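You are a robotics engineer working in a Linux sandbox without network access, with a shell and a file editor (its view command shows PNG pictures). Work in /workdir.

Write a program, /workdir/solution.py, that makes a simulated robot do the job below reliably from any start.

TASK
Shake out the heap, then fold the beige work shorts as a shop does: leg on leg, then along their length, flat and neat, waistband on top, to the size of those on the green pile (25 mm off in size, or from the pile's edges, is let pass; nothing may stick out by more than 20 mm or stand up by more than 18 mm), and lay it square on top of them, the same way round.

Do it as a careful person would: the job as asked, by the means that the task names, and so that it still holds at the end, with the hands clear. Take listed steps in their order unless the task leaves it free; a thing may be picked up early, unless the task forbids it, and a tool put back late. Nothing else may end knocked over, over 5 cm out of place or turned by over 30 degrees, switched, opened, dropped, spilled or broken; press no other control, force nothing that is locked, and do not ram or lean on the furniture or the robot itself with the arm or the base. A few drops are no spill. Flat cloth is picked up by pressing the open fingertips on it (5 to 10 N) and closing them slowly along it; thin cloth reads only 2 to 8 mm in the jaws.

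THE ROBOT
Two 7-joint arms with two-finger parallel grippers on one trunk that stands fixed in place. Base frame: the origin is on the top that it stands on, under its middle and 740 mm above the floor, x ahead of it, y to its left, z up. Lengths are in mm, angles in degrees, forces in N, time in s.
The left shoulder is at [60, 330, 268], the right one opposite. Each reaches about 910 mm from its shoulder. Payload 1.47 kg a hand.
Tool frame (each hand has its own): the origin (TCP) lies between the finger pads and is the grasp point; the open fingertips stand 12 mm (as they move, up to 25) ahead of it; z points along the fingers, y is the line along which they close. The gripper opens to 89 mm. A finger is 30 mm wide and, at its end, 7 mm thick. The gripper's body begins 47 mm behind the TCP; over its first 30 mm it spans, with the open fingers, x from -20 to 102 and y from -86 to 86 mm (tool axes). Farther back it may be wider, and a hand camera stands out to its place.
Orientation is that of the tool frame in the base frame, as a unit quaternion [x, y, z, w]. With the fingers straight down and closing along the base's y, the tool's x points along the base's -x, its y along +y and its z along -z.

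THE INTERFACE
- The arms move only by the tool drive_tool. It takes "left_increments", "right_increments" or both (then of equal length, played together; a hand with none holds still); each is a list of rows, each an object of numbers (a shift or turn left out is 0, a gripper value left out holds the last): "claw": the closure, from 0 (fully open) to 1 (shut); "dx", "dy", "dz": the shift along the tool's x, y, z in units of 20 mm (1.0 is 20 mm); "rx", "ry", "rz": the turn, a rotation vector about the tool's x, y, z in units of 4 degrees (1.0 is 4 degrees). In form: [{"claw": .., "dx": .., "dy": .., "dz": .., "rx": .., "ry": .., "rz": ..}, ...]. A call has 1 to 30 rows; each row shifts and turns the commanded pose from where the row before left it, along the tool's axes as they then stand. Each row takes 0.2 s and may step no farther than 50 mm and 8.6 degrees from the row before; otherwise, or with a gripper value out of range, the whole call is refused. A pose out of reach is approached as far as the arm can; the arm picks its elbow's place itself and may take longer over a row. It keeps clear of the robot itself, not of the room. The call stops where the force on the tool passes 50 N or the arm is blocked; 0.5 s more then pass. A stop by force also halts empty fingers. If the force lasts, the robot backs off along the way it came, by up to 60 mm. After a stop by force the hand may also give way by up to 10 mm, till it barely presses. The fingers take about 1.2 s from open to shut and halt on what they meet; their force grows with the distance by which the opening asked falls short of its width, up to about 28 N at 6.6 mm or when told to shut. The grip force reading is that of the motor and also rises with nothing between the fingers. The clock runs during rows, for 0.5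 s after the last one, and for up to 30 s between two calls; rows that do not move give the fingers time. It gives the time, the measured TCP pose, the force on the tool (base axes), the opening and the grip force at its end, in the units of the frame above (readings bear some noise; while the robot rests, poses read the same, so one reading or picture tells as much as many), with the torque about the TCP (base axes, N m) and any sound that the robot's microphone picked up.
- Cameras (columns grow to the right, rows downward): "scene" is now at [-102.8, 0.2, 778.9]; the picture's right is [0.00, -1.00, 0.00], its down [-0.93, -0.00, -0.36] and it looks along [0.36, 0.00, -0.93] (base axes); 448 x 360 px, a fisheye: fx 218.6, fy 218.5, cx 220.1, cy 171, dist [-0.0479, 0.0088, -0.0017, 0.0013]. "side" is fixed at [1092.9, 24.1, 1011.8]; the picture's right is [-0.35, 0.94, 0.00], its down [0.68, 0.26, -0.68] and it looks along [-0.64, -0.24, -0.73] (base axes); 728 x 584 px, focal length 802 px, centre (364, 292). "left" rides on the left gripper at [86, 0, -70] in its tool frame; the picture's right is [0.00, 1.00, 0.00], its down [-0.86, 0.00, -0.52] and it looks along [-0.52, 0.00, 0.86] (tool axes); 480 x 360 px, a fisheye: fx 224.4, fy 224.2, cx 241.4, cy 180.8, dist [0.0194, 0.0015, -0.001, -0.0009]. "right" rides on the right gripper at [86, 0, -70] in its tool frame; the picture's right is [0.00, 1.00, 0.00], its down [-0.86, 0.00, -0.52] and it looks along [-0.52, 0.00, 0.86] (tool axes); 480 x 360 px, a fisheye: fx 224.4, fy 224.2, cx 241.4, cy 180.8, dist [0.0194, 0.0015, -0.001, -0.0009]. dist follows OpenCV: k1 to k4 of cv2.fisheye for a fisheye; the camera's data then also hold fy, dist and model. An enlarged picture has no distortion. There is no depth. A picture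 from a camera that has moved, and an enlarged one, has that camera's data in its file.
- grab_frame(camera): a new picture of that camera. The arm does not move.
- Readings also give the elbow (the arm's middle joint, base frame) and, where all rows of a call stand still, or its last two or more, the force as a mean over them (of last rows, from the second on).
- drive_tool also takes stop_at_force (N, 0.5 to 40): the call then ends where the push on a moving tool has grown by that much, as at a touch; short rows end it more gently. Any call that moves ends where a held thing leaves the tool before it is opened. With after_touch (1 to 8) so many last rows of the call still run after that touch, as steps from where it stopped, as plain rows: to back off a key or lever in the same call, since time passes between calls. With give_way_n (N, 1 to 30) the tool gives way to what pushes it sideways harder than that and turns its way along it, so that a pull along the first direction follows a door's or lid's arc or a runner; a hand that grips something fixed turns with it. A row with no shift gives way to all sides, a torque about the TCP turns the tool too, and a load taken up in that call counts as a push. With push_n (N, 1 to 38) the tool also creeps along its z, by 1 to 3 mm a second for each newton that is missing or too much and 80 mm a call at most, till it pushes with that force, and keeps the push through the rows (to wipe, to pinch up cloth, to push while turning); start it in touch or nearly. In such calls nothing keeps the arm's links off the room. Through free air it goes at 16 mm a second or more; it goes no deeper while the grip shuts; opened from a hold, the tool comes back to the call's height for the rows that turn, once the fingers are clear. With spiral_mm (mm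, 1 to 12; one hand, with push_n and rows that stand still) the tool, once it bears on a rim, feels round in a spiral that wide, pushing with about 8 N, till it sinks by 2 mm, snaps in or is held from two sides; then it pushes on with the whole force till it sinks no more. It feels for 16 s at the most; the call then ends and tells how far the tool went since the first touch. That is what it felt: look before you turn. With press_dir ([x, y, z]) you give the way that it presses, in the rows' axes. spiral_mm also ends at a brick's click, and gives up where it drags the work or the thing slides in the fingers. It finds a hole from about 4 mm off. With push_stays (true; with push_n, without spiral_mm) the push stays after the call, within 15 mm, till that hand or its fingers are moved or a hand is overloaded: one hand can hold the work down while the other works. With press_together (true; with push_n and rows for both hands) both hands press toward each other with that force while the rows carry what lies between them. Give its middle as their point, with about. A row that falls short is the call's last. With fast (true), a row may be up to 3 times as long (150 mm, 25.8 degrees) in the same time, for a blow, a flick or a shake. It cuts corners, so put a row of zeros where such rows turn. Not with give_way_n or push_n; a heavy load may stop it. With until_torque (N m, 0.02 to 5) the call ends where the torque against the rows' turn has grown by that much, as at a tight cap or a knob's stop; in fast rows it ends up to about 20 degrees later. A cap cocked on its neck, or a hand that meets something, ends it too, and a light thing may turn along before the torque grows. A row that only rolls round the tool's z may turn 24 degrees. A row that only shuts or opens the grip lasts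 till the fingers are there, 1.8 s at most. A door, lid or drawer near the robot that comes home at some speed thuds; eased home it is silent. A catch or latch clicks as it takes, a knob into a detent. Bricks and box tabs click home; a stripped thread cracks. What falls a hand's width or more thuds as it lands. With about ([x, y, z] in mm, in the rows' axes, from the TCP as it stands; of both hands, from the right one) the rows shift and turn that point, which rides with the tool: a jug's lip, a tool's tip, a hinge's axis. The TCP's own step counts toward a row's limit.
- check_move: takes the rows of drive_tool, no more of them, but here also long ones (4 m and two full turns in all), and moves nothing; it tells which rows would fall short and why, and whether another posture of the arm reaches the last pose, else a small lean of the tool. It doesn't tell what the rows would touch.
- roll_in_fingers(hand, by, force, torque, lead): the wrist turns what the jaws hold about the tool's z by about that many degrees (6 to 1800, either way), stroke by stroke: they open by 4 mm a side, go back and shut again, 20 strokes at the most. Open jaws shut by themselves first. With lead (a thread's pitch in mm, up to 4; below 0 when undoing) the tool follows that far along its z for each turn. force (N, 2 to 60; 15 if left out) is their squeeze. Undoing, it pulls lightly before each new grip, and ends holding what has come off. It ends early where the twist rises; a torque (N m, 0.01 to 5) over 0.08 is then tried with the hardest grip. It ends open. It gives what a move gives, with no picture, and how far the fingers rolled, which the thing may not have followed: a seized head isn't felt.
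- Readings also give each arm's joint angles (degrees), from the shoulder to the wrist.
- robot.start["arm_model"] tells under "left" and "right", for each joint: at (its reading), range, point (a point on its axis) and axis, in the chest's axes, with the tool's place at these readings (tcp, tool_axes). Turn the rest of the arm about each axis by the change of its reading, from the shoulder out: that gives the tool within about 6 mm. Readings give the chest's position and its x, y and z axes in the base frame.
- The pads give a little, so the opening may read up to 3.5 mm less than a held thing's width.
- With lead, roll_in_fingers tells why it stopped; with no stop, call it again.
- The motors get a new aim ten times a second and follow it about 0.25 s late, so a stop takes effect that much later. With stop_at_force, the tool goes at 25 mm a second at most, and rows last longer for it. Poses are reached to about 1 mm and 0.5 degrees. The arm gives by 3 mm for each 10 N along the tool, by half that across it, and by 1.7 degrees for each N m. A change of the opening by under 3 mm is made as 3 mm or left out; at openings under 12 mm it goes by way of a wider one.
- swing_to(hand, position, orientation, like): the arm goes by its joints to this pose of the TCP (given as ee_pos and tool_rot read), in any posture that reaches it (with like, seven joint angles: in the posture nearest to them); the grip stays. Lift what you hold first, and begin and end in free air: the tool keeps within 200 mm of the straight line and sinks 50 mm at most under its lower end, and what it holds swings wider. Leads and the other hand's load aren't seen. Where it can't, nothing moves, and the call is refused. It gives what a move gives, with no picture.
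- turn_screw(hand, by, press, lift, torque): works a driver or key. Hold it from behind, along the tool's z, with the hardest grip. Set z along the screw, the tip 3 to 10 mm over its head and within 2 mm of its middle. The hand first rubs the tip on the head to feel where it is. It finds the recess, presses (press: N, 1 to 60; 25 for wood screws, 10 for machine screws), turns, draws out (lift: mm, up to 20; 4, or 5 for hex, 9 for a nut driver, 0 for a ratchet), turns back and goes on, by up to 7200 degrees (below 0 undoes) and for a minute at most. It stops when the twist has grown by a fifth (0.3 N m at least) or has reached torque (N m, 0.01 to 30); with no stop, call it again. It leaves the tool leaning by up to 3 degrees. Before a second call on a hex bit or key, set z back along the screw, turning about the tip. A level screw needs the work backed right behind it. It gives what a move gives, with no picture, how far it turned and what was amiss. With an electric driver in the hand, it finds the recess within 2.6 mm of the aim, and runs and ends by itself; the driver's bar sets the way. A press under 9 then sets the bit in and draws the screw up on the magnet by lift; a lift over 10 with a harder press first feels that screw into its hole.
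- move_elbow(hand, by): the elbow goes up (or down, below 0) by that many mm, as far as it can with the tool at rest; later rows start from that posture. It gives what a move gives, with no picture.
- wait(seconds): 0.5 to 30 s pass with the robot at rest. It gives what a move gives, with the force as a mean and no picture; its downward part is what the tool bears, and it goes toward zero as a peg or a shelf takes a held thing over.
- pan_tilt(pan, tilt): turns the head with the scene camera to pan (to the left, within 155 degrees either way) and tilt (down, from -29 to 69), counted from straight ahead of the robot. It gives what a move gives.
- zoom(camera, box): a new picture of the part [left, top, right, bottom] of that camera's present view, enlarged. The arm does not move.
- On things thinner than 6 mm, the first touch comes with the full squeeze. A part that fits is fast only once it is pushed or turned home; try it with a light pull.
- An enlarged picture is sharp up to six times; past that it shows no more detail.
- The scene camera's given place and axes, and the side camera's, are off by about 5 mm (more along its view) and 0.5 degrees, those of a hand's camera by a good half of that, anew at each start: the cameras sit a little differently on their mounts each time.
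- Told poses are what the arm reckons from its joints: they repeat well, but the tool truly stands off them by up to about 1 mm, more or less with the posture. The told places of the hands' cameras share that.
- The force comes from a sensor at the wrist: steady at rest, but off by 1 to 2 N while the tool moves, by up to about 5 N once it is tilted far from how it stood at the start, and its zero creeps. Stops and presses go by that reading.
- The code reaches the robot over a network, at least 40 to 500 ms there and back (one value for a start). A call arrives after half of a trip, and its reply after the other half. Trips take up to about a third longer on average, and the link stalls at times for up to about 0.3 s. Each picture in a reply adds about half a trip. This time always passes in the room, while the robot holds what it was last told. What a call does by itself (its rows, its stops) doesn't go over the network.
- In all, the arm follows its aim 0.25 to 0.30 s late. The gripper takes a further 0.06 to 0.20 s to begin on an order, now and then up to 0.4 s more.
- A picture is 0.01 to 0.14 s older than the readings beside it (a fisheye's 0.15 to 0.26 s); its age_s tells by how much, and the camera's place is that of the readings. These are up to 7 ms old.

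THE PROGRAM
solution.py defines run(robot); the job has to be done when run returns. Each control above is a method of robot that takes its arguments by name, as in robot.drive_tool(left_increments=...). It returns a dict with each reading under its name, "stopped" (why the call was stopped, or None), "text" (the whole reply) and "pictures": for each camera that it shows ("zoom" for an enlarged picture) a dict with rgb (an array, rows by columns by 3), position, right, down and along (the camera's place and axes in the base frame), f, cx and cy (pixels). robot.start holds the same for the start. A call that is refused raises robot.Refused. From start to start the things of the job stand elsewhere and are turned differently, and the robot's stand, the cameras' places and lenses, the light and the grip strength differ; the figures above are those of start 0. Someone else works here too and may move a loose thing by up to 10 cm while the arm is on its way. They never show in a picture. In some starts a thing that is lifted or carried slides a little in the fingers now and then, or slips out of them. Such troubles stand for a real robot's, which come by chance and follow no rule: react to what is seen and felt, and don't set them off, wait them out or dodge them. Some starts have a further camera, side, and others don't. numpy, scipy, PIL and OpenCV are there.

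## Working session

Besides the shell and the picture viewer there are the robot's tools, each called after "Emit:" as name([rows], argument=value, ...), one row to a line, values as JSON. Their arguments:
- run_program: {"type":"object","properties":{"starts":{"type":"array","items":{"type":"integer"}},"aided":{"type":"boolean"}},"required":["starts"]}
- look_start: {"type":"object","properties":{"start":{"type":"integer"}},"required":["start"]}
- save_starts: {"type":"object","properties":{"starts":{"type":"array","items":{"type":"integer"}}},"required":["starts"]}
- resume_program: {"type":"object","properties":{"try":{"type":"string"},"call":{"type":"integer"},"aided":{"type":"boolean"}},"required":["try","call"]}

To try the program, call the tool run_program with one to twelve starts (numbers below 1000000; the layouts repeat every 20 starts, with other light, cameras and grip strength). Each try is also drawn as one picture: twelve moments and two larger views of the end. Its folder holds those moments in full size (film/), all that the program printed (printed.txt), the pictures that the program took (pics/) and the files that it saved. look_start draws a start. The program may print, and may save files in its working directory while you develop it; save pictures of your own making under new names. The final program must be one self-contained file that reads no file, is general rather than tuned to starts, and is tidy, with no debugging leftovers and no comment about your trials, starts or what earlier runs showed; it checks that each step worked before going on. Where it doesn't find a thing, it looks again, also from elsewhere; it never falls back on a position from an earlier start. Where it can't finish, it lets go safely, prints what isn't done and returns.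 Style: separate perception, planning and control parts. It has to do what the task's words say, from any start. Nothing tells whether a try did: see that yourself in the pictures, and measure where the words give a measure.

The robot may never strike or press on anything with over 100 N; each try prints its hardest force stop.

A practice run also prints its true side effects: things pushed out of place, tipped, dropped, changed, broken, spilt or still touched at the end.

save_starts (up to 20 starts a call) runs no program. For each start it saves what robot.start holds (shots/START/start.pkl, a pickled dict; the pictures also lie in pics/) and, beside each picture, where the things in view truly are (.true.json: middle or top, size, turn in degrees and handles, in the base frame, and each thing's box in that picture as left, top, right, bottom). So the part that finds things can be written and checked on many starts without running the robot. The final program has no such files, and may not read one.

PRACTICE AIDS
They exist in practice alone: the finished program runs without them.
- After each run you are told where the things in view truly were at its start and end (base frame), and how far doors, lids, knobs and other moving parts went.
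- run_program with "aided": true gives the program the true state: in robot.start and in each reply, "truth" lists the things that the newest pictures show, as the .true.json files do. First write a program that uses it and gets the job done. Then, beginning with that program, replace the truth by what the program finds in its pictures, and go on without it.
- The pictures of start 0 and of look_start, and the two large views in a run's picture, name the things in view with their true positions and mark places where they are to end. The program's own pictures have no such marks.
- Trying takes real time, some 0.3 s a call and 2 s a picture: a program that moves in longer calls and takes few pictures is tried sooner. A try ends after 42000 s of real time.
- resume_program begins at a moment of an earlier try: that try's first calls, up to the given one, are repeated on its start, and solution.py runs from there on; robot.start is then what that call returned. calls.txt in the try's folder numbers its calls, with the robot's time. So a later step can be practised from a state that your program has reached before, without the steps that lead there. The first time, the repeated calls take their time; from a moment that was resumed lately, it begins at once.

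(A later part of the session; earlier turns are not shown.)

Emit:
run_program(starts=[21,35,37,23,29,32,38,22,39,41,55,33], aided=true)

```text
start 21: the program ran to its end; ended at 483 s after 301 calls; force stops 0; side effects: work shorts is still touched; pressed on fixed window with the arm or base; picture: runs/033_start21/film.png
truly, at the start (base frame, mm): beige work shorts middle [344.0, -260.0, 30.0], its own corners (two of the hem, then the upper outer ends) [[394.0, -266.0, 1.0], [384.0, -155.0, 1.0], [267.0, -138.0, 4.0], [249.0, -281.0, 3.0]], the middle of its top edge [317.0, -180.0, 1.0], 19% lying open
truly, at the end (base frame, mm): beige work shorts middle [420.0, -77.0, 17.0], its own corners (two of the hem, then the upper outer ends) [[294.0, 208.0, 4.0], [424.0, -252.0, 2.0], [566.0, -280.0, 9.0], [301.0, -149.0, 27.0]], the middle of its top edge [453.0, -223.0, 20.0], 41% lying open; folded green shorts middle [392.0, 445.0, 8.0], turned 82.0 degrees; folded green shorts middle [385.0, 450.0, 24.0], turned 85.0 degrees

start 35: the program ran to its end; ended at 476 s after 301 calls; force stops 0; side effects: work shorts is still touched; picture: runs/033_start35/film.png
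truly, at the start (base frame, mm): beige work shorts middle [312.0, -196.0, 30.0], its own corners (two of the hem, then the upper outer ends) [[361.0, -200.0, 1.0], [346.0, -89.0, 1.0], [228.0, -79.0, 4.0], [217.0, -222.0, 3.0]], the middle of its top edge [280.0, -118.0, 1.0], 19% lying open
truly, at the end (base frame, mm): beige work shorts middle [376.0, -111.0, 18.0], its own corners (two of the hem, then the upper outer ends) [[290.0, 206.0, 35.0], [445.0, -270.0, 2.0], [469.0, -274.0, 5.0], [493.0, -85.0, 16.0]], the middle of its top edge [439.0, -116.0, 2.0], 40% lying open; folded green shorts middle [378.0, 496.0, 8.0], turned 98.0 degrees; folded green shorts middle [372.0, 500.0, 24.0], turned 100.0 degrees; duster middle [116.0, 554.0, 19.0], its own corners [[198.0, 500.0, 4.0], [130.0, 561.0, 1.0], [146.0, 603.0, 25.0], [34.0, 445.0, 2.0]], 28% lying open

start 37: the program ran to its end; ended at 456 s after 271 calls; force stops 0; side effects: none; picture: runs/033_start37/film.png
truly, at the start (base frame, mm): beige work shorts middle [336.0, -176.0, 30.0], its own corners (two of the hem, then the upper outer ends) [[385.0, -187.0, 1.0], [385.0, -76.0, 1.0], [270.0, -49.0, 4.0], [239.0, -189.0, 3.0]], the middle of its top edge [316.0, -94.0, 1.0], 19% lying open
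truly, at the end (base frame, mm): beige work shorts middle [363.0, -71.0, 21.0], its own corners (two of the hem, then the upper outer ends) [[473.0, -332.0, 3.0], [397.0, -209.0, 33.0], [289.0, 209.0, 9.0], [402.0, 9.0, 2.0]], the middle of its top edge [365.0, 72.0, 9.0], 32% lying open; folded green shorts middle [367.0, 461.0, 24.0], turned 94.0 degrees; folded green shorts middle [374.0, 460.0, 8.0], turned 92.0 degrees; duster middle [116.0, 554.0, 19.0], its own corners [[198.0, 500.0, 4.0], [130.0, 561.0, 1.0], [146.0, 602.0, 25.0], [34.0, 445.0, 2.0]], 28% lying open

start 23: the program ran to its end; ended at 504 s after 257 calls; force stops 0; side effects: none; picture: runs/033_start23/film.png
truly, at the start (base frame, mm): beige work shorts middle [380.0, -256.0, 30.0], its own corners (two of the hem, then the upper outer ends) [[428.0, -271.0, 1.0], [439.0, -160.0, 1.0], [327.0, -122.0, 4.0], [282.0, -258.0, 3.0]], the middle of its top edge [369.0, -172.0, 1.0], 19% lying open
truly, at the end (base frame, mm): beige work shorts middle [392.0, 412.0, 42.0], its own corners (two of the hem, then the upper outer ends) [[345.0, 550.0, 34.0], [314.0, 582.0, 34.0], [286.0, 478.0, 43.0], [254.0, 430.0, 46.0]], the middle of its top edge [267.0, 310.0, 34.0], 33% lying open; folded green shorts middle [384.0, 418.0, 24.0], turned 95.0 degrees; folded green shorts middle [391.0, 418.0, 8.0], turned 92.0 degrees; duster middle [116.0, 554.0, 19.0], its own corners [[198.0, 500.0, 4.0], [130.0, 561.0, 1.0], [146.0, 602.0, 25.0], [34.0, 445.0, 2.0]], 28% lying open

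start 29: the program ran to its end; ended at 485 s after 283 calls; force stops 0; side effects: work shorts is still touched; picture: runs/033_start29/film.png
truly, at the start (base frame, mm): beige work shorts middle [374.0, -209.0, 30.0], its own corners (two of the hem, then the upper outer ends) [[424.0, -211.0, 1.0], [403.0, -101.0, 1.0], [285.0, -96.0, 4.0], [281.0, -240.0, 3.0]], the middle of its top edge [339.0, -133.0, 1.0], 19% lying open
truly, at the end (base frame, mm): beige work shorts middle [350.0, 8.0, 23.0], its own corners (two of the hem, then the upper outer ends) [[489.0, -109.0, 9.0], [345.0, -192.0, 2.0], [403.0, -17.0, 37.0], [301.0, 94.0, 27.0]], the middle of its top edge [328.0, 102.0, 28.0], 27% lying open; folded green shorts middle [376.0, 474.0, 8.0], turned 85.0 degrees; folded green shorts middle [368.0, 475.0, 24.0], turned 88.0 degrees; duster middle [116.0, 554.0, 19.0], its own corners [[198.0, 500.0, 4.0], [130.0, 561.0, 1.0], [146.0, 603.0, 25.0], [34.0, 445.0, 2.0]], 28% lying open

start 32: the program ran to its end; ended at 299 s after 164 calls; force stops 0; side effects: none; picture: runs/033_start32/film.png
truly, at the start (base frame, mm): beige work shorts middle [394.0, -249.0, 30.0], its own corners (two of the hem, then the upper outer ends) [[443.0, -239.0, 1.0], [398.0, -137.0, 1.0], [282.0, -159.0, 4.0], [311.0, -300.0, 3.0]], the middle of its top edge [343.0, -182.0, 1.0], 19% lying open
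truly, at the end (base frame, mm): beige work shorts middle [427.0, 424.0, 41.0], its own corners (two of the hem, then the upper outer ends) [[372.0, 576.0, 33.0], [350.0, 587.0, 46.0], [290.0, 486.0, 40.0], [281.0, 456.0, 44.0]], the middle of its top edge [294.0, 307.0, 33.0], 32% lying open; folded green shorts middle [405.0, 449.0, 24.0], turned 91.0 degrees; folded green shorts middle [413.0, 451.0, 8.0], turned 88.0 degrees; duster middle [116.0, 554.0, 19.0], its own corners [[198.0, 500.0, 4.0], [130.0, 561.0, 1.0], [146.0, 603.0, 25.0], [34.0, 445.0, 2.0]], 28% lying open

start 38: the program ran to its end; ended at 462 s after 263 calls; force stops 0; side effects: work shorts is still touched; picture: runs/033_start38/film.png
truly, at the start (base frame, mm): beige work shorts middle [362.0, -274.0, 30.0], its own corners (two of the hem, then the upper outer ends) [[405.0, -300.0, 1.0], [442.0, -195.0, 1.0], [342.0, -132.0, 4.0], [267.0, -254.0, 3.0]], the middle of its top edge [371.0, -190.0, 1.0], 19% lying open
truly, at the end (base frame, mm): beige work shorts middle [354.0, -19.0, 19.0], its own corners (two of the hem, then the upper outer ends) [[361.0, -192.0, 18.0], [333.0, -248.0, 2.0], [480.0, 27.0, 1.0], [342.0, 193.0, 6.0]], the middle of its top edge [373.0, 193.0, 3.0], 36% lying open; folded green shorts middle [394.0, 443.0, 8.0], turned 95.0 degrees; folded green shorts middle [388.0, 445.0, 24.0], turned 97.0 degrees; duster middle [116.0, 554.0, 19.0], its own corners [[198.0, 500.0, 4.0], [130.0, 561.0, 1.0], [146.0, 603.0, 25.0], [34.0, 445.0, 2.0]], 28% lying open

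start 22: the program ran to its end; ended at 356 s after 184 calls; force stops 0; side effects: none; picture: runs/033_start22/film.png
truly, at the start (base frame, mm): beige work shorts middle [338.0, -270.0, 30.0], its own corners (two of the hem, then the upper outer ends) [[388.0, -273.0, 1.0], [369.0, -163.0, 1.0], [251.0, -155.0, 4.0], [244.0, -299.0, 3.0]], the middle of its top edge [304.0, -193.0, 1.0], 19% lying open
truly, at the end (base frame, mm): beige work shorts middle [410.0, 403.0, 42.0], its own corners (two of the hem, then the upper outer ends) [[341.0, 534.0, 34.0], [312.0, 549.0, 44.0], [285.0, 470.0, 39.0], [274.0, 425.0, 46.0]], the middle of its top edge [291.0, 286.0, 34.0], 30% lying open; folded green shorts middle [390.0, 431.0, 24.0], turned 95.0 degrees; folded green shorts middle [397.0, 431.0, 8.0], turned 92.0 degrees; duster middle [116.0, 554.0, 19.0], its own corners [[198.0, 500.0, 4.0], [130.0, 561.0, 1.0], [146.0, 603.0, 25.0], [34.0, 445.0, 2.0]], 28% lying open

start 39: the program ran to its end; ended at 387 s after 206 calls; force stops 0; side effects: none; picture: runs/033_start39/film.png
truly, at the start (base frame, mm): beige work shorts middle [321.0, -200.0, 30.0], its own corners (two of the hem, then the upper outer ends) [[369.0, -188.0, 1.0], [320.0, -87.0, 1.0], [205.0, -114.0, 4.0], [239.0, -254.0, 3.0]], the middle of its top edge [267.0, -135.0, 1.0], 19% lying open
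truly, at the end (base frame, mm): beige work shorts middle [404.0, 410.0, 41.0], its own corners (two of the hem, then the upper outer ends) [[335.0, 546.0, 34.0], [301.0, 552.0, 46.0], [281.0, 458.0, 39.0], [257.0, 430.0, 43.0]], the middle of its top edge [287.0, 282.0, 34.0], 31% lying open; folded green shorts middle [390.0, 433.0, 24.0], turned 97.0 degrees; folded green shorts middle [397.0, 430.0, 8.0], turned 95.0 degrees; duster middle [116.0, 554.0, 19.0], its own corners [[198.0, 500.0, 4.0], [130.0, 561.0, 1.0], [146.0, 602.0, 25.0], [34.0, 445.0, 2.0]], 28% lying open

start 41: the program ran to its end; ended at 410 s after 204 calls; force stops 0; side effects: none; picture: runs/033_start41/film.png
truly, at the start (base frame, mm): beige work shorts middle [344.0, -260.0, 30.0], its own corners (two of the hem, then the upper outer ends) [[394.0, -266.0, 1.0], [384.0, -155.0, 1.0], [267.0, -138.0, 4.0], [249.0, -281.0, 3.0]], the middle of its top edge [317.0, -180.0, 1.0], 19% lying open
truly, at the end (base frame, mm): beige work shorts middle [390.0, 424.0, 42.0], its own corners (two of the hem, then the upper outer ends) [[351.0, 577.0, 34.0], [315.0, 580.0, 43.0], [250.0, 493.0, 44.0], [256.0, 476.0, 56.0]], the middle of its top edge [241.0, 332.0, 33.0], 31% lying open; folded green shorts middle [385.0, 450.0, 24.0], turned 85.0 degrees; folded green shorts middle [392.0, 445.0, 8.0], turned 82.0 degrees; duster middle [116.0, 554.0, 19.0], its own corners [[198.0, 500.0, 4.0], [130.0, 561.0, 1.0], [146.0, 603.0, 25.0], [34.0, 445.0, 2.0]], 28% lying open

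start 55: the program ran to its end; ended at 460 s after 312 calls; force stops 0; side effects: none; picture: runs/033_start55/film.png
truly, at the start (base frame, mm): beige work shorts middle [311.0, -196.0, 30.0], its own corners (two of the hem, then the upper outer ends) [[361.0, -200.0, 1.0], [346.0, -89.0, 1.0], [228.0, -79.0, 4.0], [217.0, -222.0, 3.0]], the middle of its top edge [280.0, -118.0, 1.0], 19% lying open
truly, at the end (base frame, mm): beige work shorts middle [378.0, -19.0, 21.0], its own corners (two of the hem, then the upper outer ends) [[413.0, -120.0, 1.0], [270.0, 117.0, 2.0], [502.0, -162.0, 17.0], [401.0, -175.0, 1.0]], the middle of its top edge [501.0, -88.0, 18.0], 34% lying open; folded green shorts middle [372.0, 500.0, 24.0], turned 100.0 degrees; folded green shorts middle [378.0, 496.0, 8.0], turned 98.0 degrees; duster middle [116.0, 554.0, 19.0], its own corners [[198.0, 500.0, 4.0], [130.0, 561.0, 1.0], [146.0, 602.0, 25.0], [34.0, 445.0, 2.0]], 28% lying open

start 33: the program ran to its end; ended at 286 s after 173 calls; force stops 0; side effects: none; picture: runs/033_start33/film.png
truly, at the start (base frame, mm): beige work shorts middle [431.0, -259.0, 30.0], its own corners (two of the hem, then the upper outer ends) [[479.0, -246.0, 1.0], [430.0, -146.0, 1.0], [315.0, -173.0, 4.0], [349.0, -313.0, 3.0]], the middle of its top edge [377.0, -194.0, 1.0], 19% lying open
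truly, at the end (base frame, mm): beige work shorts middle [499.0, 422.0, 42.0], its own corners (two of the hem, then the upper outer ends) [[437.0, 567.0, 34.0], [404.0, 586.0, 41.0], [387.0, 497.0, 38.0], [356.0, 445.0, 39.0]], the middle of its top edge [386.0, 318.0, 33.0], 32% lying open; duster middle [216.0, 554.0, 19.0], its own corners [[298.0, 500.0, 4.0], [230.0, 561.0, 1.0], [246.0, 603.0, 25.0], [134.0, 445.0, 2.0]], 28% lying open; folded green shorts middle [488.0, 439.0, 24.0], turned 96.0 degrees; folded green shorts middle [495.0, 438.0, 8.0], turned 93.0 degrees
```

```bash
cd /workdir; for s in 32 33 22 39 41 23; do echo == $s; grep -E "^(VARY|first|second|far ends|trail|span|lay|SETBACK|MISS|REFUSED|errors|half|pull|HARD|OUT)" runs/033_start$s/log.txt | sed -E 's/([0-9]\.[0-9])[0-9]+/\1/g' | cut -c1-230;  grep -oE "top [0-9.]+" runs/033_start$s/log.txt | tail -4 | tr '\n' ' '; echo; done
```

```text
== 32
VARY direct
first right [ 305.1 -302.9] 118.6 28.6 29.0 35.0
trail right -90
far ends [ -96.3  -71.8  -56.  -109.8  -98.   -53.4   -2.2]
second left [323.8 -84.6] -121.6 left
span 348.7
lay [201.3 166.5] [ 199.6 -194.4] 360.9 [200.4 -18. ] -0.2 7.1 511.3
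half right [ 6.  6.  5.  3.  3.  3.  3.  2.  2.  3.  7.  9. 18. 19. 17. 12.] left [2. 3. 3. 4. 4. 4. 4. 4. 3. 3. 2. 2. 4. 3. 1. 2.] near -12.5
span 214.3
errors near right far left strayed [ 4.5 -3.6  9.1 -6.8  0. ] 9.1
errors near right far left strayed [ 3.5 -7.9 11.4 -6.9  0. ] 11.4
top 77.0 top 63.0 top 61.0 top 61.0 
== 33
VARY direct
SETBACK stopped (right hand): the arm was blocked (forearm on something outside); the commanded pose is now the measured one
first right [ 347.8 -313.3] 120.8 30.8 35.0 31.0
trail right -90
far ends [-99.6 -60.6 -99.  -86.3 -43.1  -3.9 -60.2]
second left [366.5 -88.7] -133.8 left
span 362.8
lay [227.8 138. ] [ 219.5 -222.5] 360.6 [223.6 -50.3] -0.8 6.9 512.8
half right [ 5.  4.  2.  1. -1. -2. -3. -4. -5. -7. -7. -6.  2. 15. 16. 16. 15. 15. 16.] left [ 2.  3.  3.  3.  4.  3.  4.  3.  3.  2.  2.  1.  4.  3.  0. -0. -0. -1. -1.] near -6.5
span 223.9
errors near right far left strayed [ 2.4 -7.2 -4.1  9.1  0. ] 16.3
errors near right far left strayed [ 0.9 -5.4 -2.4  9.3  0. ] 14.6
top 79.0 top 75.0 top 65.0 top 64.0 
== 22
VARY drag
first right [ 241.7 -296.5] 103.9 13.9 -21.9 35.0
first right [296.3  25.4] -5.2 -95.2 35.0 35.0
trail right -90
far ends [-112.1   10.1]
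second left [278.2 -95.7] -104.0 left
span 354.0
lay [227.8 141.6] [ 218.8 -219.9] 361.5 [223.2 -43.2] -1.4 9.6 506.6
half right [ 7.  6.  3.  2.  1.  1.  0.  1.  1. -0. -1.  0.  4. 10.] left [3. 2. 2. 2. 2. 2. 3. 3. 2. 1. 1. 1. 1. 1.] near -0.3
span 216.3
errors near right far left strayed [ 16.7   1.1   0.3 -14.3   0. ] 16.6
errors near right far left strayed [ 13.5  -7.7   4.  -14.8   0. ] 14.8
top 79.0 top 77.0 top 67.0 top 67.0 
== 39
VARY drag
first right [ 239.5 -252.8] 118.5 28.5 -15.9 35.0
first right [286.   28.8] 6.9 -83.0 35.0 35.0
trail right -90
far ends [ -62.2 -133.8 -102.2   11.3]
second left [278.2 -73.9] -114.2 left
span 349.2
lay [225.2 150.3] [ 219.8 -218.9] 369.2 [222.6 -40.3] 0.6 7.3 518.0
half right [ 9.  8.  6.  4.  4.  4.  3.  3.  4.  4.  3.  5.  8. 16. 17.] left [-1. -6. -6.  0.  0. -1. -1. -0. -0. -0. -0. -0.  1. -4. -5.] near -4.4
MISS [('left', Bite(opening=np.float64(41.0), inset=np.float64(13.5), sweep=np.float64(18.5), tilt=10.0, thickness=4.0), array(3.6))]
MISS [('left', Bite(opening=np.float64(41.0), inset=np.float64(13.5), sweep=np.float64(18.5), tilt=10.0, thickness=4.0), array(3.6))]
span 214.2
errors near right far left strayed [  0.3  -4.    2.3 -10.6   0. ] 10.5
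errors near right far left strayed [  0.5  -5.3   1.1 -11.    0. ] 11.0
top 77.0 top 75.0 top 68.0 top 64.0 
== 41
VARY trail
first right [ 249.4 -284.7] 99.4 9.4 -15.9 35.0
trail left 90
first right [305.4 217.6] -5.8 -95.8 35.0 29.0
trail right -90
far ends [ -62.4  -80.3 -123.1 -104.6]
trail right 100
far ends [-111.6 -108.6   15. ]
second left [289.1 -29. ] -116.8 left
span 343.2
lay [200.2 164.4] [ 212.8 -206.7] 371.2 [206.5 -17.1] 0.9 13.5 519.4
half right [ 6.  3.  1.  0.  0. -0. -1. -2. -2. -3. -3. -2.  2. 11. 13. 13.] left [-3. -3. -3. -2. -2. -3. -2. -2. -3. -2. -1. -1.  0.  0.  1.  1.] near -4.9
span 208.7
errors near right far left strayed [ -3.9   0.2  -1.  -12.1   0. ] 12.2
errors near right far left strayed [ -6.   -0.4   2.9 -11.7   0. ] 11.7
top 81.0 top 68.0 top 68.0 top 69.0 
== 23
VARY direct
first right [ 283.9 -265. ] 88.7 -1.2 26.0 35.0
trail right -90
far ends [ -36.4 -129.3 -105.9    0.9]
second left [ 291.2 -108.8] -107.4 left
SETBACK the shorts are not where they were
trail right 100
far ends [-17.2 -91.5]
second left [552.5 -51.4] -121.7 right
span 353.8
lay [450.7 238.3] [ 235.9 -229.1] 514.4 [345.9  12.1] -19.1 43.6 72.3
first right [ 244.2 -221.9] 131.2 41.2 22.0 35.0
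trail right 100
far ends [-78.4 -44.1]
trail right -90
far ends [-28.3 -86.  -42.1  -9.9]
second left [ 304.4 -111.2] -126.0 left
span 347.5
lay [232.9 134.1] [ 225.2 -234.7] 368.8 [228.9 -54.3] -2.2 6.9 495.1
half right [ 8.  6.  3.  0. -1. -2. -3. -4. -5. -6. -6. -8. -3. -1.] left [ 1.  1.  1.  2.  2.  3.  3.  3.  3.  4.  3.  3.  1. -3.] near -4.4
MISS [('left', Bite(opening=np.float64(44.3), inset=np.float64(15.1), sweep=np.float64(20.1), tilt=10.0, thickness=4.0), array(3.6))]
span 217.8
errors near right far left strayed [-3.8  5.9  7.3 18.2  0. ] 18.2
errors near right far left strayed [-7.3  7.7  8.5 18.9  0. ] 18.8
top 79.0 top 73.0 top 64.0 top 60.0 
```

```bash
cd /workdir; for s in 21 35 37 29 38 55; do echo == $s; grep -E "^(VARY|VIEW|first|second|trail|span|lay|SETBACK|MISS|REFUSED|errors|half|pull|HARD|OUT)" runs/033_start$s/log.txt | sed -E 's/([0-9]\.[0-9])[0-9]+/\1/g; s/^(VIEW [0-9]+ [a-z]+ t=[0-9]+).*/\1/; s/Bite\(opening=//; s/ the commanded pose.*//' | cut -c1-150 | tr '\n' ';' | sed 's/VIEW/\nV/g'; echo; done
```

```text
== 21
VARY direct;
V 1 survey t=7;first right [ 248.3 -284.2] 97.6 7.6 18.0 35.0;MISS [('right', 32.0, inset=11.0, sweep=0.0, tilt=0.0, thickness=1.0), array(0.))];MISS [('right', 32.0, inset=10.0, sweep=10.0, tilt=5.0, thickness=1.0), array(0.))];MISS [('right', 36.0, inset=24.0, sweep=0.0, tilt=0.0, thickness=1.0), array(0.))];SETBACK the cloth does not come up between the fingers;
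V 2 survey t=93;first right [ 280.2 -288.3] 102.4 12.4 24.0 35.0;MISS [('right', 32.0, inset=11.0, sweep=0.0, tilt=0.0, thickness=1.0), array(0.4))];MISS [('right', 32.0, inset=10.0, sweep=10.0, tilt=5.0, thickness=1.0), array(0.8))];MISS [('right', 36.0, inset=24.0, sweep=0.0, tilt=0.0, thickness=1.0), array(0.))];SETBACK the cloth does not come up between the fingers;
V 3 survey t=181;first left [ 501.4 -171.1] -190.8 -100.8 35.0 35.0;trail left -90;
V 4 survey t=223;trail left 100;
V 5 survey t=248;second right [514.7 -67.4] 117.6 left;span 469.1;SETBACK the hands do not hold the ends of the waistband;trail left 100;
V 6 survey t=302;
V 7 survey t=311;first right [ 495.2 -159. ] -106.0 163.9 35.0 35.0;trail right -90;
V 8 survey t=362;second left [484.5  29.6] -97.0 right;span 514.6;SETBACK the hands do not hold the ends of the waistband;trail right 100;SETBACK stopped in row 18 (right hand): the arm was blocked (forearm on something outside);;trail right 100;REFUSED swing_to right [ 411. -146.  400.] [-60. -42.  55. 101.  34. 103.  -7.] swing_to was refused: it found no way there; nothing moved;SETBACK the right arm has no room for its move;
V 9 survey t=429;first left [547.4 214.7] 137.7 -132.2 35.0 25.0;trail left -90;
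V 10 survey t=481;OUT OF BUDGET;
== 35
VARY direct;
V 1 survey t=8;first right [ 215.2 -220.1] 102.2 12.2 17.0 27.4;MISS [('right', 32.0, inset=11.0, sweep=0.0, tilt=0.0, thickness=1.0), array(0.))];MISS [('right', 32.0, inset=10.0, sweep=10.0, tilt=5.0, thickness=1.0), array(0.))];MISS [('right', 36.0, inset=24.0, sweep=0.0, tilt=0.0, thickness=1.0), array(0.))];SETBACK the cloth does not come up between the fingers;
V 2 survey t=73;first right [ 242.7 -224.9] 106.5 16.5 22.0 35.0;MISS [('right', 32.0, inset=11.0, sweep=0.0, tilt=0.0, thickness=1.0), array(0.))];MISS [('right', 32.0, inset=10.0, sweep=10.0, tilt=5.0, thickness=1.0), array(0.))];MISS [('right', 36.0, inset=24.0, sweep=0.0, tilt=0.0, thickness=1.0), array(0.))];SETBACK the cloth does not come up between the fingers;
V 3 survey t=143;first right [ 269.1 -224.7] 115.6 25.6 26.0 35.0;trail right -90;SETBACK the right hand has lost the shorts;
V 4 survey t=177;first right [ 225.1 -108.5] 93.1 3.1 35.0 35.0;MISS [('right', 32.0, inset=11.0, sweep=0.0, tilt=0.0, thickness=1.0), array(0.))];trail right -90;
V 5 survey t=229;trail right 100;
V 6 survey t=258;second left [ 525.4 -111.1] -83.1 right;span 300.5;SETBACK the hands do not hold the ends of the waistband;trail right 100;
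V 7 survey t=318;
V 8 survey t=332;first right [ 516.8 -252.8] -139.9 130.0 35.0 23.0;trail right -90;
V 9 survey t=386;trail right 100;
V 10 survey t=414;
V 11 survey t=427;first left [395.3 183.6] -187.2 -97.2 35.0 35.0;trail left -90;
V 12 survey t=472;OUT OF BUDGET;
== 37
VARY direct;
V 1 survey t=8;first right [ 236.5 -187.4] 93.4 3.4 25.0 20.8;MISS [('right', 32.0, inset=11.0, sweep=0.0, tilt=0.0, thickness=1.0), array(0.))];MISS [('right', 32.0, inset=10.0, sweep=10.0, tilt=5.0, thickness=1.0), array(0.))];MISS [('right', 36.0, inset=24.0, sweep=0.0, tilt=0.0, thickness=1.0), array(0.))];SETBACK the cloth does not come up between the fingers;
V 2 survey t=94;first left [ 463.9 -107. ] -196.5 -106.5 35.0 35.0;trail left -90;
V 3 survey t=143;trail left 100;
V 4 survey t=173;second right [486.2 -35.8] 165.4 left;MISS [('right', 32.0, inset=11.0, sweep=0.0, tilt=0.0, thickness=1.0), array(0.))];MISS [('right', 32.0, inset=10.0, sweep=10.0, tilt=5.0, thickness=1.0), array(0.))];span 371.2;
V 5 survey t=262;lay [199.9 175.7] [ 194.7 -211.2] 386.8 [197.7 -13.8] -5.2 51.7 395.1;MISS [('left', 32.0, inset=11.0, sweep=0.0, tilt=0.0, thickness=1.0), array(0.))];span 387.5;
V 6 survey t=338;lay [192.  159.9] [ 191.1 -182.4] 342.2 [191.3 -13.2] -5.6 52.5 408.4;first left [ 508.8 -204.6] 44.3 134.3 32.0 35.0;trail left 100;
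V 7 survey t=387;second right [ 510.4 -105.4] 102.5 left;span 514.5;SETBACK the hands do not hold the ends of the waistband;trail left -90;
V 8 survey t=443;
V 9 survey t=454;OUT OF BUDGET;
== 29
VARY direct;
V 1 survey t=7;first right [ 280.3 -240.3] 104.9 14.9 27.0 35.0;MISS [('right', 32.0, inset=11.0, sweep=0.0, tilt=0.0, thickness=1.0), array(0.))];MISS [('right', 32.0, inset=10.0, sweep=10.0, tilt=5.0, thickness=1.0), array(0.))];MISS [('right', 36.0, inset=24.0, sweep=0.0, tilt=0.0, thickness=1.0), array(0.))];SETBACK the cloth does not come up between the fingers;
V 2 survey t=101;first right [ 255.1 -165. ] 100.5 10.5 31.0 20.9;trail right -90;
V 3 survey t=137;second left [304.  -28.2] -124.1 left;span 337.6;
V 4 survey t=182;lay [210.2 167.3] [ 215.2 -199.7] 367.0 [212.6 -12.2] 1.2 6.7 342.7;span 358.6;
V 5 survey t=232;lay [204.7 173. ] [ 213.3 -194.4] 367.4 [208.9  -4.7] 0.8 6.8 342.6;span 335.5;
V 6 survey t=286;first right [ 222.1 -195.5] 156.0 66.0 22.0 35.0;trail right 100;
V 7 survey t=332;second left [523.1 -28.4] -60.0 right;span 371.9;
V 8 survey t=378;lay [206.2 171.8] [ 202.9 -216.9] 388.6 [203.4 -10.6] 5.5 44.5 365.2;span 386.7;
V 9 survey t=443;lay [196.5 180.4] [ 217.9 -224.5] 405.5 [205.3 -10.2] 9.0 46.4 347.5;first left [205.  173.5] -129.0 -39.0 22.0 35.0;trail left 100;
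V 10 survey t=483;OUT OF BUDGET;
== 38
VARY direct;
V 1 survey t=8;first right [ 265.7 -256.4] 75.4 -14.5 23.0 35.0;MISS [('right', 32.0, inset=11.0, sweep=0.0, tilt=0.0, thickness=1.0), array(0.))];MISS [('right', 32.0, inset=10.0, sweep=10.0, tilt=5.0, thickness=1.0), array(0.))];trail right -90;
V 2 survey t=97;trail right 100;
V 3 survey t=125;
V 4 survey t=138;first right [ 408.1 -344.6] 172.6 82.6 32.6 19.0;trail right -90;
V 5 survey t=176;second left [526.9 -81. ] -82.4 right;span 325.7;
V 6 survey t=230;lay [217.  139.3] [ 206.3 -174.5] 314.0 [210.  -29.5] -7.9 39.8 341.3;first left [224.  130.8] -140.5 -50.5 31.0 35.0;trail left 100;
V 7 survey t=275;trail left -90;
V 8 survey t=304;second right [274.1 -73.9] 85.0 right;span 326.0;
V 9 survey t=352;lay [203.5 139.3] [ 233.8 -209.6] 350.2 [218.4 -47.2] -1.0 53.0 361.2;span 336.1;
V 10 survey t=415;lay [212.1 134.2] [ 218. -207.] 341.2 [214.5 -42.4] -5.0 22.4 376.4;first left [220.7 127.3] -128.8 -38.8 31.0 35.0;trail left 100;
V 11 survey t=458;OUT OF BUDGET;
== 55
VARY trail;
V 1 survey t=7;first right [ 218.1 -224.1] 103.8 13.8 -18.9 30.9;trail left 90;SETBACK the left hand has lost the shorts;SETBACK stopped (left hand): the held thing left the tool;;
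V 2 survey t=42;first right [ 190.6 -178.7] 111.2 21.2 -12.9 0.1;trail left 90;
V 3 survey t=90;first right [289.4 211.8] 11.2 -78.7 35.0 23.0;trail right -90;
V 4 survey t=132;second left [ 289.9 -137.7] -62.2 left;span 283.0;SETBACK the hands do not hold the ends of the waistband;trail right 100;
V 5 survey t=184;
V 6 survey t=196;first right [433.4 117.6] 4.1 -85.8 35.0 35.0;SETBACK the shorts are not where they were;
V 7 survey t=209;first left [334.7 108. ] -143.3 -53.3 35.0 35.0;trail left -90;
V 8 survey t=246;trail left 100;
V 9 survey t=274;
V 10 survey t=283;first left [ 468.4 -202.5] 9.3 99.3 35.0 35.0;trail left -90;
V 11 survey t=329;trail left 100;
V 12 survey t=354;second right [ 449.2 -115.5] 38.3 left;span 397.5;
V 13 survey t=404;lay [205.5 192.6] [ 194.4 -226.8] 419.5 [200.2 -29.1] 0.9 96.5 195.0;first right [ 203.4 -220.5] 125.1 35.1 -24.9 35.0;trail left 90;
V 14 survey t=457;OUT OF BUDGET;
```

```bash
cd /workdir; ls dev runs | head -150; wc -l dev/*.py
```

```text
dev:
a_head.py
b_see.py
base0.py
base1.py
c_arms.py
cam.py
ctl.py
d_job.py
e.py
kin.py
lg.sh
m.sh
mk.sh
mock.py
mont.py
see1.py
sh.py
t_guard.py
t_kin.py
v.py
x_cal.py
x_exp.py
x_f1.py
x_f2.py
x_p.py
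x_p2.py
z_debug.py

runs:
002_start1
003_start0
004_start0
005_start0
006_start0
007_start0
008_start0
008_start1
008_start4
008_start5
009_start0
009_start1
009_start2
009_start3
009_start4
009_start5
009_start6
009_start7
010_start0
010_start10
010_start13
010_start14
010_start16
010_start3
010_start6
010_start8
011_start3
012_start10
013_start3
014_start0
014_start1
014_start11
014_start12
014_start15
014_start17
014_start19
014_start2
014_start4
014_start5
014_start7
014_start9
015_start0
015_start1
015_start11
015_start12
015_start15
015_start17
015_start19
015_start2
015_start4
015_start5
015_start7
015_start9
016_start0
016_start1
016_start10
016_start11
016_start12
016_start15
016_start19
016_start2
016_start4
016_start5
016_start7
016_start8
017_start0
017_start1
017_start10
017_start11
017_start12
017_start15
017_start19
017_start2
017_start4
017_start5
017_start7
017_start8
018_start0
018_start4
018_start5
018_start8
019_start4
020_start10
021_start10
022_start10
023_start10
024_start10
025_start10
026_start10
027_start10
028_start10
029_start10
030_start10
031_start0
031_start1
031_start10
031_start11
031_start12
031_start15
031_start19
031_start2
031_start4
031_start5
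031_start7
031_start8
032_start7
033_start21
033_start22
033_start23
033_start29
033_start32
033_start33
033_start35
033_start37
033_start38
033_start39
033_start41
033_start55
   223 dev/a_head.py
   323 dev/b_see.py
    69 dev/base0.py
    84 dev/base1.py
   160 dev/c_arms.py
    15 dev/cam.py
   140 dev/ctl.py
   487 dev/d_job.py
    16 dev/e.py
    57 dev/kin.py
    56 dev/mock.py
    13 dev/mont.py
    46 dev/see1.py
    12 dev/sh.py
     7 dev/t_guard.py
    12 dev/t_kin.py
    30 dev/v.py
    22 dev/x_cal.py
     4 dev/x_exp.py
    23 dev/x_f1.py
    22 dev/x_f2.py
    24 dev/x_p.py
    24 dev/x_p2.py
    47 dev/z_debug.py
  1916 total
```

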